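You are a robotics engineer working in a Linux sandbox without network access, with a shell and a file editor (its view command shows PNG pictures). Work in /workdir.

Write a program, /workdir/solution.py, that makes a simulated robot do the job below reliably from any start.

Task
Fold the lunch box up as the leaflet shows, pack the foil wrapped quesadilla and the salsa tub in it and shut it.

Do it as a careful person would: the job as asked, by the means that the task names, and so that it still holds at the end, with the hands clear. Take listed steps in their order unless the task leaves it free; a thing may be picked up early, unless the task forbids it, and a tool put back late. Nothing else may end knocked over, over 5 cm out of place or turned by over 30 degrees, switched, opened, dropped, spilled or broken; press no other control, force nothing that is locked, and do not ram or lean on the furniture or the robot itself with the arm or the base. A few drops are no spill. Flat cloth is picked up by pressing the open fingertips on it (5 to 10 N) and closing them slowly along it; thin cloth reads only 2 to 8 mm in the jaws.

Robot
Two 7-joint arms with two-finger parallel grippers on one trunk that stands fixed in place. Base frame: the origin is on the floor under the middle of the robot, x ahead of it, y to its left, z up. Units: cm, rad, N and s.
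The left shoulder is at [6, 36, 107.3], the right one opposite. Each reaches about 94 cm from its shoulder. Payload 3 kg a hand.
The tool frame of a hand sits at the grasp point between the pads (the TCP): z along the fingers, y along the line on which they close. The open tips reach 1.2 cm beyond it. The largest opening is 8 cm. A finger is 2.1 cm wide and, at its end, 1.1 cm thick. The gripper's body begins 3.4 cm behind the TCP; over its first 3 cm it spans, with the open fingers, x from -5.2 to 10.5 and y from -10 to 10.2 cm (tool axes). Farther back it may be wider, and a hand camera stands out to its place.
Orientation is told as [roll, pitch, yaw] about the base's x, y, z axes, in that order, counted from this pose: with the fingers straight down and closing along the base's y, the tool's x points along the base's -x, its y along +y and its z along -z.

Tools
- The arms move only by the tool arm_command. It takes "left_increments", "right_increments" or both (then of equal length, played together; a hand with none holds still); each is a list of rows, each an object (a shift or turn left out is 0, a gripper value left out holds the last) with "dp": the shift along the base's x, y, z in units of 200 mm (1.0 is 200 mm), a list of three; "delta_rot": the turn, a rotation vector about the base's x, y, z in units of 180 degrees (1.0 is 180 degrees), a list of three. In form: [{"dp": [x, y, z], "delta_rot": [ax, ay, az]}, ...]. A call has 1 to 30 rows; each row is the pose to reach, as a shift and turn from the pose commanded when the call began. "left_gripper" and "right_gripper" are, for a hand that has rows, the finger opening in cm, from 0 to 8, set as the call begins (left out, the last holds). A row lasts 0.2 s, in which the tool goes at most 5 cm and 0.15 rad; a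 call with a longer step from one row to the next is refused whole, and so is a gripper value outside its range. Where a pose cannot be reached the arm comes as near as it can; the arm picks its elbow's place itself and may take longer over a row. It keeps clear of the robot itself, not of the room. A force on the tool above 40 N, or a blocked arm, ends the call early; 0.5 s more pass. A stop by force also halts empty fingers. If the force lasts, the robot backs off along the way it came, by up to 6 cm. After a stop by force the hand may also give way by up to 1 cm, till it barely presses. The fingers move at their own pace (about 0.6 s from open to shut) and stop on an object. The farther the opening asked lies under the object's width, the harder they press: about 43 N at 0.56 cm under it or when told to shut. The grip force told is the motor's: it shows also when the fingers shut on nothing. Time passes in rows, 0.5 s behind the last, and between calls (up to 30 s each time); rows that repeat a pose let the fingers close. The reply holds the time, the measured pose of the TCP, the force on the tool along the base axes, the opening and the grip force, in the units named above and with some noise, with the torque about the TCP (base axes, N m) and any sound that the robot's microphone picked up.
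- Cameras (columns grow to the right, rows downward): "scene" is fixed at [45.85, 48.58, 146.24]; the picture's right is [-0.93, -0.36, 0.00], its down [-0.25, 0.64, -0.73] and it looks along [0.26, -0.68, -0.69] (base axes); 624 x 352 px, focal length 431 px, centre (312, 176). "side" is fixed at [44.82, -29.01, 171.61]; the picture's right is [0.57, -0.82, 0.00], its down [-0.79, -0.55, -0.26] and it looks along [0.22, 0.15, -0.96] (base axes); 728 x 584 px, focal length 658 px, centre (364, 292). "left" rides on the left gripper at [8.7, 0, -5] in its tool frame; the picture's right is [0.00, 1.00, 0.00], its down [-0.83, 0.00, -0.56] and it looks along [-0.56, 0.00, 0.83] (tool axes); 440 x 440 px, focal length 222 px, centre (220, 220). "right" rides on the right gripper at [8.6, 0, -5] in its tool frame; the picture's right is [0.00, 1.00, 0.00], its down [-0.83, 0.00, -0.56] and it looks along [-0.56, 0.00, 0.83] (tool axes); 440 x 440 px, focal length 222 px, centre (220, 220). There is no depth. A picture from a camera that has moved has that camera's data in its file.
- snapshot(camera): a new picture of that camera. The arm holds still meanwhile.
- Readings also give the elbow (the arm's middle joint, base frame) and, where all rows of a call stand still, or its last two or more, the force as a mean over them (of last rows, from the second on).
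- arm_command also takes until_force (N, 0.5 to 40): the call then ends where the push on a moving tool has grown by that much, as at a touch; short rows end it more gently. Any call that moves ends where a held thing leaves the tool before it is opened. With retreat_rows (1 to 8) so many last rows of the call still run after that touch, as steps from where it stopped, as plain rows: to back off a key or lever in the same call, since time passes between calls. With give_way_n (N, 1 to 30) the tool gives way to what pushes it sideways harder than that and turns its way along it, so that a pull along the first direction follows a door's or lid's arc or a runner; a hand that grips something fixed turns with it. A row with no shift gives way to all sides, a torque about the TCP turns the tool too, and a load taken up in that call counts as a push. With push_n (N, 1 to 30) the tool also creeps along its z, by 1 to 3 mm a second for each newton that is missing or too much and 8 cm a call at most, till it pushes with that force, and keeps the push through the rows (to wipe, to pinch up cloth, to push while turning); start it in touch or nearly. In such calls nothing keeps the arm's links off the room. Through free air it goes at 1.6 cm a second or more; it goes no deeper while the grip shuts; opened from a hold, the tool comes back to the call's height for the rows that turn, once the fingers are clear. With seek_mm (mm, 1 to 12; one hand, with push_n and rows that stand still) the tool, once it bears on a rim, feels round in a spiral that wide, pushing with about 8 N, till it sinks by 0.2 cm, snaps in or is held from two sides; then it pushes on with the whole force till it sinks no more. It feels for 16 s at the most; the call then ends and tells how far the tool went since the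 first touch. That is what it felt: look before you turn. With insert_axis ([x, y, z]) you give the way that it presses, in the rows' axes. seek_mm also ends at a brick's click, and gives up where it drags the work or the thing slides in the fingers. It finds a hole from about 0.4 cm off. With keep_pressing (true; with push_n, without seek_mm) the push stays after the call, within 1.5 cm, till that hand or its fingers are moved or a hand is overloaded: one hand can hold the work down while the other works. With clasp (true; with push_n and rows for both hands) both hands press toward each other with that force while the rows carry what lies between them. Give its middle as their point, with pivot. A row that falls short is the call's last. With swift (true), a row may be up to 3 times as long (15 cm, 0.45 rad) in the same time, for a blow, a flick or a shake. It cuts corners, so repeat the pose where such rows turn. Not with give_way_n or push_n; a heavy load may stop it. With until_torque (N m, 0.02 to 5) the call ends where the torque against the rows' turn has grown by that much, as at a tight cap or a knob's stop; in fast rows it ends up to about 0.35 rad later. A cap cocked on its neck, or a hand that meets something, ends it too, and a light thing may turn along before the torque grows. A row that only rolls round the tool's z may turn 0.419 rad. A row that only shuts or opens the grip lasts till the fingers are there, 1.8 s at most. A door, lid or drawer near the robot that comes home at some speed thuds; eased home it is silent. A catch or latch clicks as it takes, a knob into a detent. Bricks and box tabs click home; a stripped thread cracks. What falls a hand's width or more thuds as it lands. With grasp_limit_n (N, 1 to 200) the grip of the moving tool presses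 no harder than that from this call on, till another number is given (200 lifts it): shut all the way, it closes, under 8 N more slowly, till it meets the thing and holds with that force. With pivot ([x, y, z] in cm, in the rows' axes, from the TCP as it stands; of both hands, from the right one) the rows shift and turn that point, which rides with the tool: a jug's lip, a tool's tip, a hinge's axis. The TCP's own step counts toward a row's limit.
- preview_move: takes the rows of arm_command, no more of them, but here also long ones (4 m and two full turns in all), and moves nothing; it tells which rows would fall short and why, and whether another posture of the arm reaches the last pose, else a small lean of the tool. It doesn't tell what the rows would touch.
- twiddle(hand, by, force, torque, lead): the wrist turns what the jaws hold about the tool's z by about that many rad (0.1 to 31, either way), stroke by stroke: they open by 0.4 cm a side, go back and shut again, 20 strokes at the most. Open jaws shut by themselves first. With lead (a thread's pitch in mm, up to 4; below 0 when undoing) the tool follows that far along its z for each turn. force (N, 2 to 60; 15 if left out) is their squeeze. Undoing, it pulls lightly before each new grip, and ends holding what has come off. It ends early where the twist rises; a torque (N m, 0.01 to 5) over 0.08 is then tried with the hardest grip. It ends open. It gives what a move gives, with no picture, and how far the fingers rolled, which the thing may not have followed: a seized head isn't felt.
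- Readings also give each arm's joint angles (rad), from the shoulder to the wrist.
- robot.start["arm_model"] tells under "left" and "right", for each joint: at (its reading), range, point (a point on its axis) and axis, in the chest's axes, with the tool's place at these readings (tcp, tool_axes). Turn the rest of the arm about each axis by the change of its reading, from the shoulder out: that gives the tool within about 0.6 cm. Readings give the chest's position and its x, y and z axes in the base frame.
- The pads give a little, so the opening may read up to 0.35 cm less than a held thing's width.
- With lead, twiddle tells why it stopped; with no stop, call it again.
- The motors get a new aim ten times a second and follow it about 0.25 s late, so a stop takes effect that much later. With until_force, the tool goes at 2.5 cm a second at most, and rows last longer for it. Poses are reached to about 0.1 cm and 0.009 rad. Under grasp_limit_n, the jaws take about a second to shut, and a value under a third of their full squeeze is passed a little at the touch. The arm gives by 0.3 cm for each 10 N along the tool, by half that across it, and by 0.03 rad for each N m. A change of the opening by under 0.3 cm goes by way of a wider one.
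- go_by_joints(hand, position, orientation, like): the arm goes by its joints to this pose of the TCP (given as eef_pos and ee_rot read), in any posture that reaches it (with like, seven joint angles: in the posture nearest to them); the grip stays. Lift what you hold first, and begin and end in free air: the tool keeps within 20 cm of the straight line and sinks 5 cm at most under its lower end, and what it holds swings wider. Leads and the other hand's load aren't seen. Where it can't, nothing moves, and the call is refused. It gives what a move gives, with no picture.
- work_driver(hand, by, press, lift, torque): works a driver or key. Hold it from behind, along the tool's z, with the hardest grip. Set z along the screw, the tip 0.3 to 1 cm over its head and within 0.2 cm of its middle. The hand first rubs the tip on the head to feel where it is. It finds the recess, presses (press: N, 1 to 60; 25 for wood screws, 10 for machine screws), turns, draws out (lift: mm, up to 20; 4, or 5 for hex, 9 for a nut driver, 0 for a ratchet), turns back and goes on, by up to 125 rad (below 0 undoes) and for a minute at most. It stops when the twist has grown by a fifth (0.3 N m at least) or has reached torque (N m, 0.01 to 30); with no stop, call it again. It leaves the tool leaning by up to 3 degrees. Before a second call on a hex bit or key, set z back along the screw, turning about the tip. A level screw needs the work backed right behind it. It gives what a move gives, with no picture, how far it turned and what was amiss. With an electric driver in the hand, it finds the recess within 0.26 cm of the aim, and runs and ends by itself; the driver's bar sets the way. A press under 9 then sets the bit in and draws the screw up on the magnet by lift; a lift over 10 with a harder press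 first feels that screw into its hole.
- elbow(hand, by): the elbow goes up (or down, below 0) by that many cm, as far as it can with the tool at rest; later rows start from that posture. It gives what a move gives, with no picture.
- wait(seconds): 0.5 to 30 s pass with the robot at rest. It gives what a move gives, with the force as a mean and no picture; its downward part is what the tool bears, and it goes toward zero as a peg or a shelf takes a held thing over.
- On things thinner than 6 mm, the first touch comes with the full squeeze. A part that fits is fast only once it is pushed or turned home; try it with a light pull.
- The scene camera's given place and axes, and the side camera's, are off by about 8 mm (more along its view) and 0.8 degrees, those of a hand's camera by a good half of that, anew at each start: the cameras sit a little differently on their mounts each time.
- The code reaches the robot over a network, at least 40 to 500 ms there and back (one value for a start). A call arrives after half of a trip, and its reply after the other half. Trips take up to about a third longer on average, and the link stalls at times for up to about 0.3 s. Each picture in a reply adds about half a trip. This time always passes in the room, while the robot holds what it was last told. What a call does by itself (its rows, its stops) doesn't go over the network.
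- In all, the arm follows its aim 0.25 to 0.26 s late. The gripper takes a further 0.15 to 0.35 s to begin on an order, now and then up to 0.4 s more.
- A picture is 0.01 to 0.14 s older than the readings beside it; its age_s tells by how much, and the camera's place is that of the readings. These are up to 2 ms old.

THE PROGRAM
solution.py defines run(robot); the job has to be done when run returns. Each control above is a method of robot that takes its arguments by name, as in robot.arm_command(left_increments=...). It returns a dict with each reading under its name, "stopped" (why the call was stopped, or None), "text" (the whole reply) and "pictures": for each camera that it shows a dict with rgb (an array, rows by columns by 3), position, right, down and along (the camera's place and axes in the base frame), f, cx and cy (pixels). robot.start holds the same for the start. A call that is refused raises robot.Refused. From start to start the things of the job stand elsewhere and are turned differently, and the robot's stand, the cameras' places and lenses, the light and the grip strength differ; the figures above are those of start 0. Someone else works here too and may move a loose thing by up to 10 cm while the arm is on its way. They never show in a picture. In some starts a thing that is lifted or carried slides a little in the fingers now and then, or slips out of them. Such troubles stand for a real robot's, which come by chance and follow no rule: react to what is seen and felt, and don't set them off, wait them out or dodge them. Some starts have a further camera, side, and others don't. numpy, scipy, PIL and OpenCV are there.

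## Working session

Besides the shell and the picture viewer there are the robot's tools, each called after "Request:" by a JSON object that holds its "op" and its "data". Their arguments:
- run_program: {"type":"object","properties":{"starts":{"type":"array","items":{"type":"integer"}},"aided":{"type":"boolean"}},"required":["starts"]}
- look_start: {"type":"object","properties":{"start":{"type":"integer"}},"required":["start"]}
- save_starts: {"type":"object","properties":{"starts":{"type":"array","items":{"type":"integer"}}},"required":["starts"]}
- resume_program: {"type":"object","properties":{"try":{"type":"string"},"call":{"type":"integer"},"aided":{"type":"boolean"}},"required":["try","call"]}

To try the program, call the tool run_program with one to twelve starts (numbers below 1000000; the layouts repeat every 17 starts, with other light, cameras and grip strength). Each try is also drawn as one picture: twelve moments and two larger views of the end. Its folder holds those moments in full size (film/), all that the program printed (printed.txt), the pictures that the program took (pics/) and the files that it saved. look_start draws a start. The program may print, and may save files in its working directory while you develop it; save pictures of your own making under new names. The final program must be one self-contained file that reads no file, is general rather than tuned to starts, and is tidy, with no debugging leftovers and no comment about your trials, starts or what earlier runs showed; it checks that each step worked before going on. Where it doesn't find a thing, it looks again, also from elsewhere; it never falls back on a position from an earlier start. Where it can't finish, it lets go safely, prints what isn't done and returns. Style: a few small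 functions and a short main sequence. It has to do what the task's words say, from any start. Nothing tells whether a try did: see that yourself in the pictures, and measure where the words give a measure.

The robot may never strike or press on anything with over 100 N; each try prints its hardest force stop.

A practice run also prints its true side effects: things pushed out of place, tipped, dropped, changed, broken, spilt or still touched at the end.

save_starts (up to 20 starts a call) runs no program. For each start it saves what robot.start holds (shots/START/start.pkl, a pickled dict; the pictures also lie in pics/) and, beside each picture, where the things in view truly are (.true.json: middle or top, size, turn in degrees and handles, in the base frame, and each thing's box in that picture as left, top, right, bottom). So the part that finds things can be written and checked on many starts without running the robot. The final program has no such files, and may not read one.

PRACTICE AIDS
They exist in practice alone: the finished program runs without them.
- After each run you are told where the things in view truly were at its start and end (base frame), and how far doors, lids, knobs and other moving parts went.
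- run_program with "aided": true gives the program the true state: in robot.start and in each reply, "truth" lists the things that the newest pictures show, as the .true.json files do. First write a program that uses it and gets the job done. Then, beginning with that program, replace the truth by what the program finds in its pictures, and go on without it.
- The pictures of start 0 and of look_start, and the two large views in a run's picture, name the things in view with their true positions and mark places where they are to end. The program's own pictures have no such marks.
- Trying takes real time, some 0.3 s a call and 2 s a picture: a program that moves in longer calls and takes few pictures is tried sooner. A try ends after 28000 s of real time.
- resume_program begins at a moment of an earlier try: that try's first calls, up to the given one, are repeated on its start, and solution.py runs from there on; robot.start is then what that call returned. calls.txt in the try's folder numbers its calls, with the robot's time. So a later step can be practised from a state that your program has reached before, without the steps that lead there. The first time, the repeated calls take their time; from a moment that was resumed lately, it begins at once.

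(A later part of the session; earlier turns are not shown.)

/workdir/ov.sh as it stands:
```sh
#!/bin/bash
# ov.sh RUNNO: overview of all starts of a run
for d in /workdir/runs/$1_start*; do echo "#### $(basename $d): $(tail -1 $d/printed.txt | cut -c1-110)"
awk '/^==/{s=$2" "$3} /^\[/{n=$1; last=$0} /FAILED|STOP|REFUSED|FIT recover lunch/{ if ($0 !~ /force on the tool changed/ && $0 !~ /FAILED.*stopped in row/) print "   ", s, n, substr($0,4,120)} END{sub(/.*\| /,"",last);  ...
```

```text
truly, parts that move: lunch box tuck flap turns from 90 (shut) to 0 (open) degrees: -0 at the start, -0 to 117.6 on the way, 88.3 at the end; lunch box right front ear turns from 90 (shut) to 0 (open) degrees: -0 at the start, -0 to 167.7 on the way, 89.4 at the end; lunch box front wall turns from 90 (shut) to 0 (open) degrees: 0 at the start, 0 to 100.1 on the way, 86.3 at the end; lunch box right outer wall turns from 90 (shut) to 0 (open) degrees: -0 at the start, -0.1 to 90.5 on the way, 89.4 at the end; lunch box right wall top turns from 90 (shut) to 0 (open) degrees: -0 at the start, -0 to 92.1 on the way, 90.1 at the end; lunch box right inner wall turns from 90 (shut) to 0 (open) degrees: -0 at the start, -0 to 111.1 on the way, 89.1 at the end; lunch box lid turns from 90 (shut) to 0 (open) degrees: -0 at the start, -0.9 to 91.1 on the way, 91.1 at the end; lunch box left lid wing turns from 90 (shut) to 0 (open) degrees: 0 at the start, 0 to 172 on the way, 103.2 at the end
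The lunch box is folded, packed and shut.

start 44: the program ran to its end; ended at 195 s after 127 calls; force stops 1, the hardest at 40 N; side effects: none; picture: runs/097_start44/film.png
truly, at the start (base frame, cm): lunch box middle [53.8, -22.2, 74.1], turned -13.0 degrees; foil wrapped quesadilla middle [48.8, -44.0, 74.8], turned -19.0 degrees; lunch box inside top [53.9, -21.9, 74.3], turned -13.0 degrees; salsa tub middle [38.9, -34.1, 75.0], turned 96.0 degrees; lunch box left lid wing middle [48.6, -5.0, 74.1], turned to 0.0 degrees (shut 90.0, open 0.0); lunch box tuck flap middle [59.0, -0.1, 74.1], turned to -0.0 degrees (shut 90.0, open 0.0); lunch box lid middle [57.4, -7.2, 74.1], turned to -0.0 degrees (shut 90.0, open 0.0); lunch box left back ear middle [45.6, -12.4, 74.1], turned to 0.0 degrees (shut 90.0, open 0.0); lunch box back wall middle [55.6, -14.6, 74.1], turned to -0.0 degrees (shut 90.0, open 0.0); lunch box right lid wing middle [66.2, -9.2, 74.1], turned to 0.0 degrees (shut 90.0, open 0.0); lunch box left outer wall middle [43.2, -19.7, 74.1], turned to -0.0 degrees (shut 90.0, open 0.0); lunch box left wall top middle [40.4, -19.1, 74.1], turned to 0.0 degrees (shut 90.0, open 0.0); lunch box left inner wall middle [37.6, -18.4, 74.1], turned to 0.0 degrees (shut 90.0, open 0.0); lunch box right back ear middle [65.6, -17.1, 74.1], turned to 0.0 degrees (shut 90.0, open 0.0); green lid middle [51.8, 26.2, 75.2], turned 90.0 degrees; lunch box left front ear middle [42.1, -27.3, 74.1], turned to -0.0 degrees (shut 90.0, open 0.0)
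truly, at the end (base frame, cm): lunch box middle [43.6, -8.5, 74.2], turned -96.0 degrees; foil wrapped quesadilla middle [48.8, -44.0, 74.8], turned -19.0 degrees; lunch box inside top [44.0, -8.6, 74.3], turned -96.0 degrees; salsa tub middle [57.7, -40.5, 75.0], turned 96.0 degrees; lunch box right back ear middle [50.3, -19.5, 74.2], turned to 1.1 degrees (shut 90.0, open 0.0); lunch box right outer wall middle [42.6, -19.4, 74.2], turned to 0.7 degrees (shut 90.0, open 0.0); lunch box back wall middle [51.4, -9.3, 74.1], turned to -0.0 degrees (shut 90.0, open 0.0); lunch box right wall top middle [42.3, -22.2, 74.2], turned to 0.5 degrees (shut 90.0, open 0.0); lunch box right front ear middle [35.4, -18.0, 75.5], turned to 0.2 degrees (shut 90.0, open 0.0); lunch box right lid wing middle [58.2, -19.0, 74.2], turned to 1.3 degrees (shut 90.0, open 0.0); lunch box right inner wall middle [42.0, -25.1, 74.3], turned to -0.0 degrees (shut 90.0, open 0.0); lunch box front wall middle [36.3, -7.8, 75.6], turned to 34.1 degrees (shut 90.0, open 0.0); lunch box lid middle [59.0, -10.0, 74.2], turned to 0.1 degrees (shut 90.0, open 0.0); lunch box left front ear middle [37.4, 2.4, 75.5], turned to 0.1 degrees (shut 90.0, open 0.0); lunch box left back ear middle [52.3, 1.0, 74.2], turned to 0.1 degrees (shut 90.0, open 0.0); lunch box left outer wall middle [44.7, 2.3, 74.2], turned to -0.0 degrees (shut 90.0, open 0.0)
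truly, parts that move: lunch box left lid wing turns from 90 (shut) to 0 (open) degrees: 0 at the start, 0 to 0.1 on the way, 0.1 at the end; lunch box tuck flap turns from 90 (shut) to 0 (open) degrees: -0 at the start, -0 to 0.1 on the way, 0.1 at the end; lunch box lid turns from 90 (shut) to 0 (open) degrees: -0 at the start, -0 to 0.2 on the way, 0.1 at the end; lunch box left back ear turns from 90 (shut) to 0 (open) degrees: 0 at the start, 0 to 0.1 on the way, 0.1 at the end; lunch box back wall turns from 90 (shut) to 0 (open) degrees: -0 at the start, -0 to 0.5 on the way, -0 at the end; lunch box right lid wing turns from 90 (shut) to 0 (open) degrees: 0 at the start, 0 to 2.2 on the way, 1.3 at the end; lunch box left outer wall turns from 90 (shut) to 0 (open) degrees: -0 at the start, -0.1 to 0.1 on the way, -0 at the end; lunch box left wall top turns from 90 (shut) to 0 (open) degrees: 0 at the start, 0 to 0.5 on the way, 0.2 at the end
Stopped: the left arm fell short. Not done: raise front, raise back, fold right ears, crease right flap, fold left ears, lock right side, crease left flap, lock left side, place box, pack, pack, fold wings, shut lid

start 48: the program ran to its end; ended at 833 s after 457 calls; force stops 0; side effects: none; picture: runs/097_start48/film.png
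truly, at the start (base frame, cm): lunch box middle [46.8, -7.0, 74.1], turned -74.0 degrees; foil wrapped quesadilla middle [40.9, -37.6, 74.8], turned -6.0 degrees; lunch box inside top [47.2, -6.9, 74.3], turned -74.0 degrees; salsa tub middle [51.3, -33.1, 75.0], turned -116.0 degrees; lunch box tuck flap middle [68.6, -0.7, 74.1], turned to -0.0 degrees (shut 90.0, open 0.0); lunch box left lid wing middle [59.3, 6.0, 74.1], turned to 0.0 degrees (shut 90.0, open 0.0); lunch box lid middle [61.7, -2.7, 74.1], turned to -0.0 degrees (shut 90.0, open 0.0); lunch box left back ear middle [51.3, 5.0, 74.1], turned to 0.0 degrees (shut 90.0, open 0.0); lunch box back wall middle [54.3, -4.8, 74.1], turned to -0.0 degrees (shut 90.0, open 0.0); lunch box right lid wing middle [64.3, -11.3, 74.1], turned to 0.0 degrees (shut 90.0, open 0.0); red lid middle [50.6, 21.2, 75.2], turned 90.0 degrees; lunch box right back ear middle [57.0, -14.7, 74.1], turned to 0.0 degrees (shut 90.0, open 0.0); lunch box left outer wall middle [43.8, 3.5, 74.1], turned to -0.0 degrees (shut 90.0, open 0.0); lunch box left wall top middle [43.0, 6.3, 74.1], turned to 0.0 degrees (shut 90.0, open 0.0); lunch box leaflet middle [76.5, -24.8, 87.3], turned -110.0 degrees; lunch box left inner wall middle [42.2, 9.0, 74.1], turned to 0.0 degrees (shut 90.0, open 0.0)
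truly, at the end (base frame, cm): lunch box middle [49.3, -4.8, 74.1], turned -87.0 degrees; foil wrapped quesadilla middle [49.4, -6.8, 75.1], turned 1.0 degrees; lunch box inside top [49.7, -4.8, 74.3], turned -87.0 degrees; salsa tub middle [48.5, -2.3, 75.3], turned -115.0 degrees; lunch box right wall top middle [49.6, -12.9, 79.3], turned to 89.9 degrees (shut 90.0, open 0.0); lunch box right outer wall middle [49.6, -13.2, 76.7], turned to 89.4 degrees (shut 90.0, open 0.0); lunch box right lid wing middle [49.8, -11.6, 77.2], turned to 103.2 degrees (shut 90.0, open 0.0); lunch box left wall top middle [48.9, 3.2, 79.2], turned to 92.1 degrees (shut 90.0, open 0.0); lunch box right inner wall middle [49.6, -12.5, 76.8], turned to 89.3 degrees (shut 90.0, open 0.0); lunch box right back ear middle [52.7, -12.7, 76.6], turned to 89.4 degrees (shut 90.0, open 0.0); lunch box right front ear middle [46.5, -13.0, 76.7], turned to 89.4 degrees (shut 90.0, open 0.0); lunch box lid middle [49.5, -4.8, 79.0], turned to 93.9 degrees (shut 90.0, open 0.0); lunch box left outer wall middle [48.9, 3.5, 76.7], turned to 89.4 degrees (shut 90.0, open 0.0); lunch box left front ear middle [45.8, 3.0, 76.7], turned to 89.4 degrees (shut 90.0, open 0.0); lunch box left lid wing middle [49.2, 1.9, 77.2], turned to 103.3 degrees (shut 90.0, open 0.0); lunch box left inner wall middle [48.9, 2.8, 76.7], turned to 87.0 degrees (shut 90.0, open 0.0)
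truly, parts that move: lunch box tuck flap turns from 90 (shut) to 0 (open) degrees: -0 at the start, -0 to 117.5 on the way, 85.1 at the end; lunch box left lid wing turns from 90 (shut) to 0 (open) degrees: 0 at the start, 0 to 172 on the way, 103.3 at the end; lunch box lid turns from 90 (shut) to 0 (open) degrees: -0 at the start, -0.3 to 93.9 on the way, 93.9 at the end; lunch box left back ear turns from 90 (shut) to 0 (open) degrees: 0 at the start, -3.3 to 161.2 on the way, 89.4 at the end; lunch box back wall turns from 90 (shut) to 0 (open) degrees: -0 at the start, -0 to 137.9 on the way, 88.7 at the end; lunch box right lid wing turns from 90 (shut) to 0 (open) degrees: 0 at the start, 0 to 172 on the way, 103.2 at the end; lunch box right back ear turns from 90 (shut) to 0 (open) degrees: 0 at the start, -1.1 to 150.3 on the way, 89.4 at the end; lunch box left outer wall turns from 90 (shut) to 0 (open) degrees: -0 at the start, -0 to 90.5 on the way, 89.4 at the end
The lunch box is folded, packed and shut.

start 52: the program ran to its end; ended at 787 s after 452 calls; force stops 0; side effects: none; picture: runs/097_start52/film.png
truly, at the start (base frame, cm): lunch box middle [59.1, -9.8, 74.1], turned -133.0 degrees; foil wrapped quesadilla middle [65.5, -37.3, 74.8], turned 148.0 degrees; lunch box inside top [59.4, -10.1, 74.3], turned -133.0 degrees; salsa tub middle [50.9, -36.2, 75.0], turned 120.0 degrees; lunch box right inner wall middle [47.8, -21.9, 74.1], turned to 0.0 degrees (shut 90.0, open 0.0); lunch box front wall middle [53.5, -4.5, 74.1], turned to 0.0 degrees (shut 90.0, open 0.0); lunch box right wall top middle [49.7, -19.9, 74.1], turned to 0.0 degrees (shut 90.0, open 0.0); lunch box left front ear middle [60.6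, 2.9, 74.1], turned to -0.0 degrees (shut 90.0, open 0.0); lunch box right back ear middle [57.7, -22.6, 74.1], turned to 0.0 degrees (shut 90.0, open 0.0); lunch box right outer wall middle [51.7, -17.8, 74.1], turned to -0.0 degrees (shut 90.0, open 0.0); lunch box right front ear middle [46.5, -12.1, 74.1], turned to -0.0 degrees (shut 90.0, open 0.0); lunch box right lid wing middle [64.3, -27.1, 74.1], turned to 0.0 degrees (shut 90.0, open 0.0); lunch box left outer wall middle [66.6, -1.9, 74.1], turned to -0.0 degrees (shut 90.0, open 0.0); lunch box left wall top middle [68.6, 0.2, 74.1], turned to 0.0 degrees (shut 90.0, open 0.0); white lid middle [48.0, 26.2, 75.2], turned 90.0 degrees; lunch box left inner wall middle [70.5, 2.3, 74.1], turned to 0.0 degrees (shut 90.0, open 0.0)
truly, at the end (base frame, cm): lunch box middle [49.3, -5.5, 74.1], turned -90.0 degrees; foil wrapped quesadilla middle [49.3, -7.5, 75.1], turned -178.0 degrees; lunch box inside top [49.7, -5.5, 74.3], turned -90.0 degrees; salsa tub middle [48.5, -3.0, 75.3], turned 120.0 degrees; lunch box right wall top middle [49.3, -13.5, 79.2], turned to 90.6 degrees (shut 90.0, open 0.0); lunch box right outer wall middle [49.3, -13.8, 76.7], turned to 89.4 degrees (shut 90.0, open 0.0); lunch box right lid wing middle [49.4, -12.3, 77.2], turned to 103.3 degrees (shut 90.0, open 0.0); lunch box right inner wall middle [49.3, -13.1, 76.7], turned to 88.6 degrees (shut 90.0, open 0.0); lunch box right back ear middle [52.3, -13.5, 76.6], turned to 89.4 degrees (shut 90.0, open 0.0); lunch box left wall top middle [49.2, 2.5, 79.2], turned to 92.4 degrees (shut 90.0, open 0.0); lunch box right front ear middle [46.2, -13.5, 76.7], turned to 89.4 degrees (shut 90.0, open 0.0); lunch box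 lid middle [49.4, -5.5, 79.0], turned to 92.6 degrees (shut 90.0, open 0.0); lunch box left outer wall middle [49.2, 2.9, 76.7], turned to 89.4 degrees (shut 90.0, open 0.0); lunch box left front ear middle [46.1, 2.5, 76.7], turned to 89.4 degrees (shut 90.0, open 0.0); lunch box left lid wing middle [49.4, 1.3, 77.2], turned to 103.3 degrees (shut 90.0, open 0.0); lunch box left inner wall middle [49.2, 2.1, 76.7], turned to 86.8 degrees (shut 90.0, open 0.0)
truly, parts that move: lunch box right inner wall turns from 90 (shut) to 0 (open) degrees: 0 at the start, 0 to 111.1 on the way, 88.6 at the end; lunch box front wall turns from 90 (shut) to 0 (open) degrees: 0 at the start, 0 to 99.7 on the way, 86.7 at the end; lunch box right wall top turns from 90 (shut) to 0 (open) degrees: 0 at the start, 0 to 92.7 on the way, 90.6 at the end; lunch box left front ear turns from 90 (shut) to 0 (open) degrees: -0 at the start, -0.3 to 167.1 on the way, 89.4 at the end; lunch box right back ear turns from 90 (shut) to 0 (open) degrees: 0 at the start, -1.1 to 150.3 on the way, 89.4 at the end; lunch box right outer wall turns from 90 (shut) to 0 (open) degrees: -0 at the start, -0 to 90.5 on the way, 89.4 at the end; lunch box right front ear turns from 90 (shut) to 0 (open) degrees: -0 at the start, -0 to 166.9 on the way, 89.4 at the end; lunch box right lid wing turns from 90 (shut) to 0 (open) degrees: 0 at the start, 0 to 172 on the way, 103.3 at the end
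The lunch box is folded, packed and shut.

start 53: the program ran to its end; ended at 786 s after 467 calls; force stops 0; side effects: none; picture: runs/097_start53/film.png
truly, at the start (base frame, cm): lunch box middle [47.2, -6.7, 74.1], turned -146.0 degrees; foil wrapped quesadilla middle [38.5, -27.4, 74.8], turned -10.0 degrees; lunch box inside top [47.4, -7.0, 74.3], turned -146.0 degrees; salsa tub middle [52.3, -42.9, 75.0], turned 6.0 degrees; lunch box left inner wall middle [61.0, 2.5, 74.1], turned to 0.0 degrees (shut 90.0, open 0.0); lunch box left wall top middle [58.6, 0.9, 74.1], turned to 0.0 degrees (shut 90.0, open 0.0); lunch box left outer wall middle [56.2, -0.7, 74.1], turned to -0.0 degrees (shut 90.0, open 0.0); lunch box right lid wing middle [48.2, -24.6, 74.1], turned to 0.0 degrees (shut 90.0, open 0.0); lunch box left back ear middle [59.9, -7.4, 74.1], turned to 0.0 degrees (shut 90.0, open 0.0); lunch box left front ear middle [51.5, 5.4, 74.1], turned to -0.0 degrees (shut 90.0, open 0.0); lunch box right back ear middle [42.8, -18.8, 74.1], turned to 0.0 degrees (shut 90.0, open 0.0); lunch box left lid wing middle [63.3, -14.7, 74.1], turned to 0.0 degrees (shut 90.0, open 0.0); lunch box tuck flap middle [59.7, -25.6, 74.1], turned to -0.0 degrees (shut 90.0, open 0.0); lunch box leaflet middle [84.2, -16.3, 87.3], turned -98.0 degrees; lunch box lid middle [55.7, -19.6, 74.1], turned to -0.0 degrees (shut 90.0, open 0.0); lunch box right inner wall middle [33.3, -15.9, 74.1], turned to 0.0 degrees (shut 90.0, open 0.0)
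truly, at the end (base frame, cm): lunch box middle [49.0, -5.0, 74.1], turned -88.0 degrees; foil wrapped quesadilla middle [49.3, -7.2, 75.1], turned 2.0 degrees; lunch box inside top [49.4, -5.0, 74.3], turned -88.0 degrees; salsa tub middle [48.2, -2.6, 75.3], turned 11.0 degrees; lunch box right wall top middle [49.3, -13.1, 79.3], turned to 89.8 degrees (shut 90.0, open 0.0); lunch box right outer wall middle [49.3, -13.4, 76.7], turned to 89.4 degrees (shut 90.0, open 0.0); lunch box right lid wing middle [49.4, -11.8, 77.2], turned to 103.2 degrees (shut 90.0, open 0.0); lunch box right inner wall middle [49.3, -12.7, 76.8], turned to 89.4 degrees (shut 90.0, open 0.0); lunch box right back ear middle [52.3, -12.9, 76.6], turned to 89.4 degrees (shut 90.0, open 0.0); lunch box left wall top middle [48.7, 3.0, 79.2], turned to 92.1 degrees (shut 90.0, open 0.0); lunch box right front ear middle [46.2, -13.2, 76.7], turned to 89.4 degrees (shut 90.0, open 0.0); lunch box lid middle [49.2, -5.0, 79.0], turned to 93.2 degrees (shut 90.0, open 0.0); lunch box left outer wall middle [48.7, 3.3, 76.7], turned to 89.4 degrees (shut 90.0, open 0.0); lunch box left front ear middle [45.6, 2.9, 76.7], turned to 89.4 degrees (shut 90.0, open 0.0); lunch box left lid wing middle [48.9, 1.7, 77.2], turned to 103.3 degrees (shut 90.0, open 0.0); lunch box left inner wall middle [48.7, 2.6, 76.7], turned to 87.1 degrees (shut 90.0, open 0.0)
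truly, parts that move: lunch box left inner wall turns from 90 (shut) to 0 (open) degrees: 0 at the start, 0 to 108.8 on the way, 87.1 at the end; lunch box left wall top turns from 90 (shut) to 0 (open) degrees: 0 at the start, -0.2 to 97.6 on the way, 92.1 at the end; lunch box left outer wall turns from 90 (shut) to 0 (open) degrees: -0 at the start, -0.1 to 90.5 on the way, 89.4 at the end; lunch box right lid wing turns from 90 (shut) to 0 (open) degrees: 0 at the start, 0 to 172 on the way, 103.2 at the end; lunch box left back ear turns from 90 (shut) to 0 (open) degrees: 0 at the start, -2.9 to 159.8 on the way, 89.4 at the end; lunch box left front ear turns from 90 (shut) to 0 (open) degrees: -0 at the start, -0.2 to 165.5 on the way, 89.4 at the end; lunch box right back ear turns from 90 (shut) to 0 (open) degrees: 0 at the start, -1.1 to 152.9 on the way, 89.4 at the end; lunch box left lid wing turns from 90 (shut) to 0 (open) degrees: 0 at the start, 0 to 172 on the way, 103.3 at the end
The lunch box is folded, packed and shut.

start 55: the program ran to its end; ended at 776 s after 457 calls; force stops 0; side effects: none; picture: runs/097_start55/film.png
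truly, at the start (base frame, cm): lunch box middle [53.4, -12.3, 74.1], turned -100.0 degrees; foil wrapped quesadilla middle [69.6, -37.6, 74.8], turned 62.0 degrees; lunch box inside top [53.8, -12.3, 74.3], turned -100.0 degrees; salsa tub middle [60.9, -30.7, 75.0], turned -96.0 degrees; lunch box left back ear middle [62.8, -3.6, 74.1], turned to 0.0 degrees (shut 90.0, open 0.0); lunch box left lid wing middle [70.3, -6.2, 74.1], turned to 0.0 degrees (shut 90.0, open 0.0); lunch box left wall top middle [55.9, 1.3, 74.1], turned to 0.0 degrees (shut 90.0, open 0.0); lunch box left inner wall middle [56.4, 4.1, 74.1], turned to 0.0 degrees (shut 90.0, open 0.0); lunch box left outer wall middle [55.4, -1.6, 74.1], turned to -0.0 degrees (shut 90.0, open 0.0); lunch box back wall middle [61.1, -13.7, 74.1], turned to -0.0 degrees (shut 90.0, open 0.0); lunch box lid middle [68.6, -15.1, 74.1], turned to -0.0 degrees (shut 90.0, open 0.0); lunch box right inner wall middle [50.4, -28.6, 74.1], turned to 0.0 degrees (shut 90.0, open 0.0); lunch box left front ear middle [47.7, -0.8, 74.1], turned to -0.0 degrees (shut 90.0, open 0.0); lunch box leaflet middle [92.2, -6.7, 87.3], turned -87.0 degrees; lunch box right wall top middle [50.9, -25.8, 74.1], turned to 0.0 degrees (shut 90.0, open 0.0); lunch box tuck flap middle [75.7, -16.4, 74.1], turned to -0.0 degrees (shut 90.0, open 0.0)
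truly, at the end (base frame, cm): lunch box middle [49.5, -5.4, 74.1], turned -87.0 degrees; foil wrapped quesadilla middle [49.8, -7.7, 75.1], turned 2.0 degrees; lunch box inside top [49.9, -5.4, 74.3], turned -87.0 degrees; salsa tub middle [48.7, -3.0, 75.3], turned -96.0 degrees; lunch box right wall top middle [49.9, -13.4, 79.3], turned to 90.4 degrees (shut 90.0, open 0.0); lunch box right outer wall middle [49.9, -13.7, 76.7], turned to 89.4 degrees (shut 90.0, open 0.0); lunch box right lid wing middle [50.1, -12.2, 77.2], turned to 103.2 degrees (shut 90.0, open 0.0); lunch box right inner wall middle [49.9, -13.0, 76.7], turned to 88.8 degrees (shut 90.0, open 0.0); lunch box right back ear middle [52.9, -13.2, 76.6], turned to 89.4 degrees (shut 90.0, open 0.0); lunch box left wall top middle [49.1, 2.6, 79.2], turned to 92.3 degrees (shut 90.0, open 0.0); lunch box right front ear middle [46.8, -13.6, 76.7], turned to 89.4 degrees (shut 90.0, open 0.0); lunch box lid middle [49.8, -5.4, 79.0], turned to 93.7 degrees (shut 90.0, open 0.0); lunch box left outer wall middle [49.1, 3.0, 76.7], turned to 89.4 degrees (shut 90.0, open 0.0); lunch box left front ear middle [46.0, 2.5, 76.7], turned to 89.4 degrees (shut 90.0, open 0.0); lunch box left lid wing middle [49.4, 1.4, 77.2], turned to 103.3 degrees (shut 90.0, open 0.0); lunch box left inner wall middle [49.1, 2.2, 76.7], turned to 86.9 degrees (shut 90.0, open 0.0)
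truly, parts that move: lunch box left back ear turns from 90 (shut) to 0 (open) degrees: 0 at the start, -3.2 to 163.4 on the way, 89.4 at the end; lunch box left lid wing turns from 90 (shut) to 0 (open) degrees: 0 at the start, -0.9 to 172 on the way, 103.3 at the end; lunch box left wall top turns from 90 (shut) to 0 (open) degrees: 0 at the start, -0.3 to 98.5 on the way, 92.3 at the end; lunch box left inner wall turns from 90 (shut) to 0 (open) degrees: 0 at the start, 0 to 108 on the way, 86.9 at the end; lunch box left outer wall turns from 90 (shut) to 0 (open) degrees: -0 at the start, -0.1 to 90.5 on the way, 89.4 at the end; lunch box back wall turns from 90 (shut) to 0 (open) degrees: -0 at the start, -0 to 137.7 on the way, 88.9 at the end; lunch box lid turns from 90 (shut) to 0 (open) degrees: -0 at the start, -0.6 to 93.8 on the way, 93.7 at the end; lunch box right inner wall turns from 90 (shut) to 0 (open) degrees: 0 at the start, 0 to 112 on the way, 88.8 at the end
The lunch box is folded, packed and shut.

start 56: the program ran to its end; ended at 722 s after 443 calls; force stops 0; side effects: none; picture: runs/097_start56/film.png
truly, at the start (base frame, cm): lunch box middle [50.2, -5.8, 74.1], turned -100.0 degrees; foil wrapped quesadilla middle [52.9, -38.6, 74.8], turned -56.0 degrees; lunch box inside top [50.6, -5.9, 74.3], turned -100.0 degrees; salsa tub middle [71.7, -26.1, 75.0], turned -157.0 degrees; lunch box left outer wall middle [52.1, 4.9, 74.1], turned to -0.0 degrees (shut 90.0, open 0.0); lunch box left wall top middle [52.6, 7.8, 74.1], turned to 0.0 degrees (shut 90.0, open 0.0); lunch box left back ear middle [59.6, 3.0, 74.1], turned to 0.0 degrees (shut 90.0, open 0.0); lunch box left inner wall middle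 [53.1, 10.6, 74.1], turned to 0.0 degrees (shut 90.0, open 0.0); lunch box left front ear middle [44.5, 5.7, 74.1], turned to -0.0 degrees (shut 90.0, open 0.0); lunch box back wall middle [57.9, -7.2, 74.1], turned to -0.0 degrees (shut 90.0, open 0.0); lunch box front wall middle [42.5, -4.4, 74.1], turned to 0.0 degrees (shut 90.0, open 0.0); lunch box left lid wing middle [67.1, 0.3, 74.1], turned to 0.0 degrees (shut 90.0, open 0.0); lunch box lid middle [65.4, -8.5, 74.1], turned to -0.0 degrees (shut 90.0, open 0.0); green lid middle [56.8, 21.2, 75.2], turned 90.0 degrees; white lid middle [48.0, 21.2, 75.2], turned 90.0 degrees; lunch box right outer wall middle [48.2, -16.5, 74.1], turned to -0.0 degrees (shut 90.0, open 0.0)
truly, at the end (base frame, cm): lunch box middle [49.4, -5.3, 74.1], turned -87.0 degrees; foil wrapped quesadilla middle [49.4, -7.1, 75.1], turned 2.0 degrees; lunch box inside top [49.8, -5.3, 74.3], turned -87.0 degrees; salsa tub middle [48.2, -2.7, 75.3], turned -151.0 degrees; lunch box right wall top middle [49.8, -13.3, 79.3], turned to 90.1 degrees (shut 90.0, open 0.0); lunch box right outer wall middle [49.8, -13.7, 76.7], turned to 89.4 degrees (shut 90.0, open 0.0); lunch box right lid wing middle [50.0, -12.1, 77.2], turned to 103.2 degrees (shut 90.0, open 0.0); lunch box right inner wall middle [49.7, -12.9, 76.7], turned to 89.1 degrees (shut 90.0, open 0.0); lunch box right back ear middle [52.8, -13.2, 76.6], turned to 89.4 degrees (shut 90.0, open 0.0); lunch box left wall top middle [48.9, 2.7, 79.2], turned to 91.6 degrees (shut 90.0, open 0.0); lunch box right front ear middle [46.6, -13.5, 76.7], turned to 89.4 degrees (shut 90.0, open 0.0); lunch box lid middle [49.7, -5.3, 79.0], turned to 94.5 degrees (shut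 90.0, open 0.0); lunch box left outer wall middle [48.9, 3.0, 76.7], turned to 89.4 degrees (shut 90.0, open 0.0); lunch box left front ear middle [45.8, 2.5, 76.7], turned to 89.4 degrees (shut 90.0, open 0.0); lunch box left lid wing middle [49.3, 1.5, 77.2], turned to 103.3 degrees (shut 90.0, open 0.0); lunch box left inner wall middle [49.0, 2.3, 76.7], turned to 87.6 degrees (shut 90.0, open 0.0)
truly, parts that move: lunch box left outer wall turns from 90 (shut) to 0 (open) degrees: -0 at the start, -0 to 90.5 on the way, 89.4 at the end; lunch box left wall top turns from 90 (shut) to 0 (open) degrees: 0 at the start, -0.2 to 95 on the way, 91.6 at the end; lunch box left back ear turns from 90 (shut) to 0 (open) degrees: 0 at the start, -2.5 to 162 on the way, 89.4 at the end; lunch box left inner wall turns from 90 (shut) to 0 (open) degrees: 0 at the start, -0.1 to 109.2 on the way, 87.6 at the end; lunch box left front ear turns from 90 (shut) to 0 (open) degrees: -0 at the start, -0.2 to 164.6 on the way, 89.4 at the end; lunch box back wall turns from 90 (shut) to 0 (open) degrees: -0 at the start, -0 to 137.1 on the way, 88.1 at the end; lunch box front wall turns from 90 (shut) to 0 (open) degrees: 0 at the start, -0.1 to 99.9 on the way, 86.4 at the end; lunch box left lid wing turns from 90 (shut) to 0 (open) degrees: 0 at the start, 0 to 172 on the way, 103.3 at the end
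The lunch box is folded, packed and shut.

start 58: the program ran to its end; ended at 730 s after 453 calls; force stops 4, the hardest at 40 N; side effects: none; picture: runs/097_start58/film.png
truly, at the start (base frame, cm): lunch box middle [38.1, -20.1, 74.1], turned -79.0 degrees; foil wrapped quesadilla middle [51.6, -40.3, 74.8], turned -141.0 degrees; lunch box inside top [38.5, -20.0, 74.3], turned -79.0 degrees; salsa tub middle [36.2, -51.5, 75.0], turned -162.0 degrees; lunch box left back ear middle [43.7, -8.5, 74.1], turned to 0.0 degrees (shut 90.0, open 0.0); lunch box left inner wall middle [34.9, -3.8, 74.1], turned to 0.0 degrees (shut 90.0, open 0.0); lunch box left wall top middle [35.4, -6.6, 74.1], turned to 0.0 degrees (shut 90.0, open 0.0); lunch box left outer wall middle [36.0, -9.4, 74.1], turned to -0.0 degrees (shut 90.0, open 0.0); lunch box left lid wing middle [51.6, -8.2, 74.1], turned to 0.0 degrees (shut 90.0, open 0.0); lunch box left front ear middle [28.6, -11.5, 74.1], turned to -0.0 degrees (shut 90.0, open 0.0); lunch box right inner wall middle [41.4, -36.4, 74.1], turned to 0.0 degrees (shut 90.0, open 0.0); lunch box back wall middle [45.8, -18.6, 74.1], turned to -0.0 degrees (shut 90.0, open 0.0); lunch box right wall top middle [40.8, -33.6, 74.1], turned to 0.0 degrees (shut 90.0, open 0.0); lunch box right front ear middle [32.6, -31.7, 74.1], turned to -0.0 degrees (shut 90.0, open 0.0); lunch box lid middle [53.3, -17.1, 74.1], turned to -0.0 degrees (shut 90.0, open 0.0); lunch box right outer wall middle [40.3, -30.8, 74.1], turned to -0.0 degrees (shut 90.0, open 0.0)
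truly, at the end (base frame, cm): lunch box middle [48.1, -4.9, 74.1], turned -90.0 degrees; foil wrapped quesadilla middle [48.9, -7.2, 75.1], turned -178.0 degrees; lunch box inside top [48.5, -4.9, 74.3], turned -90.0 degrees; salsa tub middle [36.2, -51.5, 75.0], turned -162.0 degrees; lunch box tuck flap middle [54.4, -4.9, 91.6], turned to 0.9 degrees (shut 90.0, open 0.0); lunch box left lid wing middle [53.9, 4.1, 84.4], turned to 1.3 degrees (shut 90.0, open 0.0); lunch box lid middle [54.0, -4.9, 84.3], turned to 0.4 degrees (shut 90.0, open 0.0); lunch box left wall top middle [48.1, 3.1, 79.2], turned to 92.2 degrees (shut 90.0, open 0.0); lunch box left outer wall middle [48.1, 3.4, 76.7], turned to 89.4 degrees (shut 90.0, open 0.0); lunch box left back ear middle [51.2, 3.1, 76.7], turned to 89.4 degrees (shut 90.0, open 0.0); lunch box left inner wall middle [48.1, 2.7, 76.7], turned to 87.0 degrees (shut 90.0, open 0.0); lunch box left front ear middle [45.0, 3.1, 76.7], turned to 89.4 degrees (shut 90.0, open 0.0); red lid middle [50.6, 21.2, 75.2], turned 90.0 degrees; green lid middle [41.8, 21.2, 75.2], turned 90.0 degrees; lunch box back wall middle [53.5, -4.9, 76.7], turned to 86.3 degrees (shut 90.0, open 0.0); lunch box right lid wing middle [54.0, -14.0, 84.4], turned to 0.7 degrees (shut 90.0, open 0.0)
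truly, parts that move: lunch box left back ear turns from 90 (shut) to 0 (open) degrees: 0 at the start, -2.9 to 160.3 on the way, 89.4 at the end; lunch box left inner wall turns from 90 (shut) to 0 (open) degrees: 0 at the start, 0 to 109.5 on the way, 87 at the end; lunch box left wall top turns from 90 (shut) to 0 (open) degrees: 0 at the start, -0.2 to 98.3 on the way, 92.2 at the end; lunch box left outer wall turns from 90 (shut) to 0 (open) degrees: -0 at the start, -0.1 to 90.5 on the way, 89.4 at the end; lunch box left lid wing turns from 90 (shut) to 0 (open) degrees: 0 at the start, 0 to 2.5 on the way, 1.3 at the end; lunch box left front ear turns from 90 (shut) to 0 (open) degrees: -0 at the start, -0.1 to 169.7 on the way, 89.4 at the end; lunch box right inner wall turns from 90 (shut) to 0 (open) degrees: 0 at the start, 0 to 111.5 on the way, 88.6 at the end; lunch box back wall turns from 90 (shut) to 0 (open) degrees: -0 at the start, -0 to 137.5 on the way, 86.3 at the end
Stopped: stopped in row 5 (right hand): the force on the tool passed its limit at 40 N (the readings are from after the stop); the commanded pose is now the measured one. Not done: pack, fold wings, shut lid

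start 66: the program ran to its end; ended at 796 s after 493 calls; force stops 1, the hardest at 40 N; side effects: none; picture: runs/097_start66/film.png
truly, at the start (base frame, cm): lunch box middle [61.4, -16.3, 74.1], turned 15.0 degrees; foil wrapped quesadilla middle [46.3, -39.7, 74.8], turned 166.0 degrees; lunch box inside top [61.3, -15.9, 74.3], turned 15.0 degrees; salsa tub middle [57.3, -42.5, 75.0], turned 18.0 degrees; lunch box right lid wing middle [66.1, 1.1, 74.1], turned to 0.0 degrees (shut 90.0, open 0.0); lunch box lid middle [57.4, -1.4, 74.1], turned to -0.0 degrees (shut 90.0, open 0.0); lunch box right back ear middle [69.3, -6.2, 74.1], turned to 0.0 degrees (shut 90.0, open 0.0); lunch box tuck flap middle [55.5, 5.7, 74.1], turned to -0.0 degrees (shut 90.0, open 0.0); lunch box back wall middle [59.4, -8.7, 74.1], turned to -0.0 degrees (shut 90.0, open 0.0); red lid middle [65.6, 16.2, 75.2], turned 90.0 degrees; green lid middle [56.8, 16.2, 75.2], turned 90.0 degrees; lunch box right outer wall middle [71.9, -13.4, 74.1], turned to -0.0 degrees (shut 90.0, open 0.0); lunch box left lid wing middle [48.6, -3.6, 74.1], turned to 0.0 degrees (shut 90.0, open 0.0); lunch box right wall top middle [74.7, -12.7, 74.1], turned to 0.0 degrees (shut 90.0, open 0.0); lunch box right inner wall middle [77.4, -11.9, 74.1], turned to 0.0 degrees (shut 90.0, open 0.0); lunch box left back ear middle [49.5, -11.6, 74.1], turned to 0.0 degrees (shut 90.0, open 0.0)
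truly, at the end (base frame, cm): lunch box middle [48.2, -5.0, 74.1], turned -90.0 degrees; foil wrapped quesadilla middle [48.9, -7.1, 75.1], turned -179.0 degrees; lunch box inside top [48.6, -5.0, 74.3], turned -90.0 degrees; salsa tub middle [48.2, -2.5, 75.3], turned 19.0 degrees; lunch box tuck flap middle [55.0, -5.0, 91.5], turned to 0.7 degrees (shut 90.0, open 0.0); lunch box left lid wing middle [54.3, 4.0, 84.4], turned to -0.0 degrees (shut 90.0, open 0.0); lunch box lid middle [54.3, -5.0, 84.3], turned to -1.4 degrees (shut 90.0, open 0.0); lunch box right lid wing middle [54.3, -14.0, 84.4], turned to 0.3 degrees (shut 90.0, open 0.0); lunch box left wall top middle [48.2, 3.0, 79.2], turned to 92.7 degrees (shut 90.0, open 0.0); lunch box left outer wall middle [48.2, 3.4, 76.7], turned to 89.4 degrees (shut 90.0, open 0.0); lunch box left back ear middle [51.3, 3.0, 76.7], turned to 89.4 degrees (shut 90.0, open 0.0); lunch box left inner wall middle [48.2, 2.6, 76.7], turned to 86.5 degrees (shut 90.0, open 0.0); lunch box left front ear middle [45.1, 3.0, 76.7], turned to 89.4 degrees (shut 90.0, open 0.0); lunch box right wall top middle [48.2, -13.0, 79.3], turned to 90.3 degrees (shut 90.0, open 0.0); white lid middle [48.0, 16.2, 75.2], turned 90.0 degrees; lunch box back wall middle [53.6, -5.0, 76.7], turned to 85.9 degrees (shut 90.0, open 0.0)
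truly, parts that move: lunch box right lid wing turns from 90 (shut) to 0 (open) degrees: 0 at the start, 0 to 1.4 on the way, 0.3 at the end; lunch box lid turns from 90 (shut) to 0 (open) degrees: -0 at the start, -1.4 to 13.5 on the way, -1.4 at the end; lunch box right back ear turns from 90 (shut) to 0 (open) degrees: 0 at the start, -1.2 to 152.8 on the way, 89.4 at the end; lunch box tuck flap turns from 90 (shut) to 0 (open) degrees: -0 at the start, -0 to 1.3 on the way, 0.7 at the end; lunch box back wall turns from 90 (shut) to 0 (open) degrees: -0 at the start, -0.1 to 137.6 on the way, 85.9 at the end; lunch box right outer wall turns from 90 (shut) to 0 (open) degrees: -0 at the start, -0.1 to 90.5 on the way, 89.4 at the end; lunch box left lid wing turns from 90 (shut) to 0 (open) degrees: 0 at the start, 0 to 2.4 on the way, -0 at the end; lunch box right wall top turns from 90 (shut) to 0 (open) degrees: 0 at the start, 0 to 91.8 on the way, 90.3 at the end
Stopped: the salsa tub is not in sight. Not done: pack, fold wings, shut lid

start 67: the program ran to its end; ended at 786 s after 459 calls; force stops 0; side effects: none; picture: runs/097_start67/film.png
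truly, at the start (base frame, cm): lunch box middle [43.2, -2.8, 74.1], turned -134.0 degrees; foil wrapped quesadilla middle [43.6, -36.4, 74.8], turned 91.0 degrees; lunch box inside top [43.5, -3.1, 74.3], turned -134.0 degrees; salsa tub middle [51.1, -50.4, 75.0], turned -33.0 degrees; lunch box leaflet middle [78.6, -10.6, 87.3], turned -92.0 degrees; lunch box left lid wing middle [60.7, -7.0, 74.1], turned to 0.0 degrees (shut 90.0, open 0.0); lunch box left back ear middle [55.9, -0.7, 74.1], turned to 0.0 degrees (shut 90.0, open 0.0); lunch box lid middle [54.4, -13.5, 74.1], turned to -0.0 degrees (shut 90.0, open 0.0); lunch box back wall middle [48.9, -8.2, 74.1], turned to -0.0 degrees (shut 90.0, open 0.0); lunch box tuck flap middle [59.7, -18.5, 74.1], turned to -0.0 degrees (shut 90.0, open 0.0); lunch box left outer wall middle [50.8, 5.1, 74.1], turned to -0.0 degrees (shut 90.0, open 0.0); lunch box left wall top middle [52.8, 7.2, 74.1], turned to 0.0 degrees (shut 90.0, open 0.0); lunch box left inner wall middle [54.7, 9.2, 74.1], turned to 0.0 degrees (shut 90.0, open 0.0); lunch box right lid wing middle [48.2, -20.1, 74.1], turned to 0.0 degrees (shut 90.0, open 0.0); lunch box right back ear middle [41.7, -15.5, 74.1], turned to 0.0 degrees (shut 90.0, open 0.0); lunch box left front ear middle [44.8, 9.9, 74.1], turned to -0.0 degrees (shut 90.0, open 0.0)
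truly, at the end (base frame, cm): lunch box middle [49.1, -5.3, 74.1], turned -87.0 degrees; foil wrapped quesadilla middle [49.2, -7.3, 75.1], turned 4.0 degrees; lunch box inside top [49.5, -5.3, 74.3], turned -87.0 degrees; salsa tub middle [48.3, -2.8, 75.3], turned 26.0 degrees; lunch box right wall top middle [49.5, -13.3, 79.2], turned to 91.0 degrees (shut 90.0, open 0.0); lunch box right outer wall middle [49.5, -13.6, 76.7], turned to 89.4 degrees (shut 90.0, open 0.0); lunch box right lid wing middle [49.6, -12.1, 77.2], turned to 103.2 degrees (shut 90.0, open 0.0); lunch box left wall top middle [48.7, 2.7, 79.2], turned to 92.3 degrees (shut 90.0, open 0.0); lunch box right inner wall middle [49.5, -12.9, 76.7], turned to 88.2 degrees (shut 90.0, open 0.0); lunch box right back ear middle [52.5, -13.2, 76.6], turned to 89.4 degrees (shut 90.0, open 0.0); lunch box right front ear middle [46.3, -13.4, 76.7], turned to 89.4 degrees (shut 90.0, open 0.0); lunch box lid middle [49.3, -5.3, 79.0], turned to 93.4 degrees (shut 90.0, open 0.0); lunch box left outer wall middle [48.7, 3.0, 76.7], turned to 89.4 degrees (shut 90.0, open 0.0); lunch box left front ear middle [45.6, 2.6, 76.7], turned to 89.4 degrees (shut 90.0, open 0.0); lunch box left lid wing middle [49.0, 1.5, 77.2], turned to 103.3 degrees (shut 90.0, open 0.0); lunch box left inner wall middle [48.8, 2.3, 76.7], turned to 86.9 degrees (shut 90.0, open 0.0)
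truly, parts that move: lunch box left lid wing turns from 90 (shut) to 0 (open) degrees: 0 at the start, 0 to 172 on the way, 103.3 at the end; lunch box left back ear turns from 90 (shut) to 0 (open) degrees: 0 at the start, -2.8 to 159.6 on the way, 89.4 at the end; lunch box lid turns from 90 (shut) to 0 (open) degrees: -0 at the start, -0.3 to 93.4 on the way, 93.4 at the end; lunch box back wall turns from 90 (shut) to 0 (open) degrees: -0 at the start, -0.1 to 137.6 on the way, 89.2 at the end; lunch box tuck flap turns from 90 (shut) to 0 (open) degrees: -0 at the start, -0 to 114.6 on the way, 85.7 at the end; lunch box left outer wall turns from 90 (shut) to 0 (open) degrees: -0 at the start, -0.1 to 90.5 on the way, 89.4 at the end; lunch box left wall top turns from 90 (shut) to 0 (open) degrees: 0 at the start, -0.3 to 98 on the way, 92.3 at the end; lunch box left inner wall turns from 90 (shut) to 0 (open) degrees: 0 at the start, 0 to 110.3 on the way, 86.9 at the end
The lunch box is folded, packed and shut.
```

```bash
cd /workdir; ./ov.sh 097 7 | cut -c1-170
```

```text
#### 097_start36: The lunch box is folded, packed and shut.
    15 shut_lid [425] STOP stopped in row 11 (right hand): the held thing left the tool; the commanded pose is now the measured one | 
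    END [440] BW=92 FW=87 LBE=90 LFE=89 LIW=87 LLW=103 LOW=89 LWT=92 LID=91 RBE=90 RFE=89 RIW=89 RLW=103 ROW=89 RWT=90 TF=88 @49.6,-5.3,-87 Q(2.0,-0.1,1.1) T(-2.6,-0.8,1.
#### 097_start41: Stopped: stopped in row 5 (right hand): the force on the tool passed its limit at 40 N (the readings are from 
    3 raise_front [75] STOP stopped in row 3 (right hand): the force on the tool passed its limit at 40 N (the readings are from after the stop
    3 raise_front [106] FIT recover lunch box True [-0.02 -0.05 -0.01] 0 front 40/40 back 0/0 lid 0/0 left side -0/0 right side 0/1
    13 pack [424] STOP stopped in row 5 (right hand): the force on the tool passed its limit at 40 N (the readings are from after the stop
    13 pack [448] FIT recover lunch box True [ 0.    0.04 -0.01] 0 front 90/87 back 87/86 lid 1/0 left side 90/89 right side 90/89
    13 pack [454] STOP stopped in row 5 (right hand): the force on the tool passed its limit at 40 N (the readings are from after the stop
    13 pack [477] FIT recover lunch box True [-0.01  0.05 -0.01] 0 front 89/87 back 87/86 lid 1/0 left side 90/89 right side 90/89
    13 pack [483] STOP stopped in row 5 (right hand): the force on the tool passed its limit at 40 N (the readings are from after the stop
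#### 097_start43: The lunch box is folded, packed and shut.
    8 lock_right_side [290] STOP stopped in row 1 (right hand): the held thing left the tool; the commanded pose is now the measured one | 
    15 shut_lid [461] STOP stopped in row 11 (right hand): the held thing left the tool; the commanded pose is now the measured one | 
    END [476] BW=92 FW=86 LBE=90 LFE=89 LIW=87 LLW=103 LOW=89 LWT=92 LID=91 RBE=90 RFE=89 RIW=89 RLW=103 ROW=89 RWT=90 TF=88 @49.7,-5.5,-88 Q(2.2,0.0,1.1) T(-2.7,-0.7,1.3
#### 097_start44: Stopped: the left arm fell short. Not done: raise front, raise back, fold right ears, crease right flap, fold 
    3 raise_front [101] STOP stopped in row 1 (right hand): the force on the tool passed its limit at 40 N (the readings are from after the stop
    3 raise_front [117] FAILED survey:5 the robot refused: it found no way there; nothing moved
    3 raise_front [117] REFUSED survey:5 the robot refused: it found no way there; nothing moved
    3 raise_front [120] FAILED check:2 the left arm fell short
    3 raise_front [123] FAILED check:2 the left arm fell short
    3 raise_front [126] FAILED check:2 the left arm fell short
    END [126] FW=34 @43.6,-8.5,-96
#### 097_start48: The lunch box is folded, packed and shut.
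    15 shut_lid [442] STOP stopped in row 11 (right hand): the held thing left the tool; the commanded pose is now the measured one | 
    END [457] BW=89 FW=86 LBE=89 LFE=89 LIW=87 LLW=103 LOW=89 LWT=92 LID=94 RBE=89 RFE=89 RIW=89 RLW=103 ROW=89 RWT=90 TF=85 @49.3,-4.8,-87 Q(2.0,-0.0,1.1) T(-2.5,-0.7,1.
#### 097_start52: The lunch box is folded, packed and shut.
    15 shut_lid [437] STOP stopped in row 11 (right hand): the held thing left the tool; the commanded pose is now the measured one | 
    END [452] BW=90 FW=87 LBE=89 LFE=89 LIW=87 LLW=103 LOW=89 LWT=92 LID=93 RBE=89 RFE=89 RIW=89 RLW=103 ROW=89 RWT=91 TF=87 @49.3,-5.5,-90 Q(2.0,-0.0,1.1) T(-2.5,-0.8,1.
#### 097_start53: The lunch box is folded, packed and shut.
    1 set_aside [35] STOP stopped in row 3 (right hand): the held thing left the tool; the commanded pose is now the measured one | 
    1 set_aside [36] FAILED check:2 the quesadilla slipped out
    1 set_aside [61] FIT recover lunch box True [ 0.04 -0.08 -0.01] -1 front -1/-0 back 0/-0 lid 0/0 left side 0/-0 right side 0/0
    15 shut_lid [452] STOP stopped in row 10 (right hand): the held thing left the tool; the commanded pose is now the measured one | 
    END [467] BW=89 FW=87 LBE=89 LFE=89 LIW=87 LLW=103 LOW=89 LWT=92 LID=93 RBE=89 RFE=89 RIW=89 RLW=103 ROW=89 RWT=90 TF=86 @49.0,-5.0,-88 Q(2.2,0.2,1.1) T(-2.4,-0.7,1.3
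#### 097_start55: The lunch box is folded, packed and shut.
    15 shut_lid [442] STOP stopped in row 11 (right hand): the held thing left the tool; the commanded pose is now the measured one | 
    END [457] BW=89 FW=87 LBE=89 LFE=89 LIW=87 LLW=103 LOW=89 LWT=92 LID=94 RBE=89 RFE=89 RIW=89 RLW=103 ROW=89 RWT=90 TF=85 @49.5,-5.4,-87 Q(2.3,0.2,1.1) T(-2.4,-0.7,1.3
#### 097_start56: The lunch box is folded, packed and shut.
    15 shut_lid [428] STOP stopped in row 10 (right hand): the held thing left the tool; the commanded pose is now the measured one | 
    END [443] BW=88 FW=86 LBE=89 LFE=89 LIW=88 LLW=103 LOW=89 LWT=92 LID=94 RBE=89 RFE=89 RIW=89 RLW=103 ROW=89 RWT=90 TF=84 @49.4,-5.3,-87 Q(1.8,-0.1,1.1) T(-2.7,-1.1,1.
#### 097_start58: Stopped: stopped in row 5 (right hand): the force on the tool passed its limit at 40 N (the readings are from 
    13 pack [357] STOP stopped in row 5 (right hand): the force on the tool passed its limit at 40 N (the readings are from after the stop
    13 pack [381] FIT recover lunch box True [ 0.    0.05 -0.01] 0 front 90/87 back 88/86 lid -0/0 left side 90/89 right side 90/89
    13 pack [387] STOP stopped in row 5 (right hand): the force on the tool passed its limit at 40 N (the readings are from after the stop
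    13 pack [410] FIT recover lunch box True [ 0.01  0.08 -0.01] 0 front 89/87 back 88/86 lid -0/0 left side 90/89 right side 90/89
    13 pack [416] STOP stopped in row 5 (right hand): the force on the tool passed its limit at 40 N (the readings are from after the stop
    13 pack [439] FIT recover lunch box True [-0.01  0.08 -0.01] 0 front 89/87 back 88/86 lid -0/0 left side 90/89 right side 89/89
    13 pack [445] STOP stopped in row 5 (right hand): the force on the tool passed its limit at 40 N (the readings are from after the stop
#### 097_start66: Stopped: the salsa tub is not in sight. Not done: pack, fold wings, shut lid
    13 pack [409] STOP stopped in row 1 (right hand): the force on the tool passed its limit at 40 N (the readings are from after the stop
    13 pack [437] FIT recover lunch box True [ 0.03  0.12 -0.03] 0 front 89/88 back 87/86 lid -0/-1 left side 90/89 right side 90/89
    13 pack [442] FAILED check:2 the salsa tub is not in sight
    13 pack [467] FIT recover lunch box True [ 0.02  0.08 -0.03] 0 front 89/88 back 87/86 lid -0/-1 left side 89/89 right side 90/89
    13 pack [467] FAILED check:2 the salsa tub is not in sight
    13 pack [487] FIT recover lunch box True [ 0.03  0.1  -0.03] 0 front 90/88 back 87/86 lid -0/-1 left side 90/89 right side 90/89
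    13 pack [487] FAILED check:2 the salsa tub is not in sight
#### 097_start67: The lunch box is folded, packed and shut.
    15 shut_lid [444] STOP stopped in row 10 (right hand): the held thing left the tool; the commanded pose is now the measured one | 
    END [459] BW=89 FW=86 LBE=89 LFE=89 LIW=87 LLW=103 LOW=89 LWT=92 LID=93 RBE=89 RFE=89 RIW=88 RLW=103 ROW=89 RWT=91 TF=86 @49.1,-5.3,-87 Q(2.0,-0.0,1.1) T(-2.5,-0.7,1.
```

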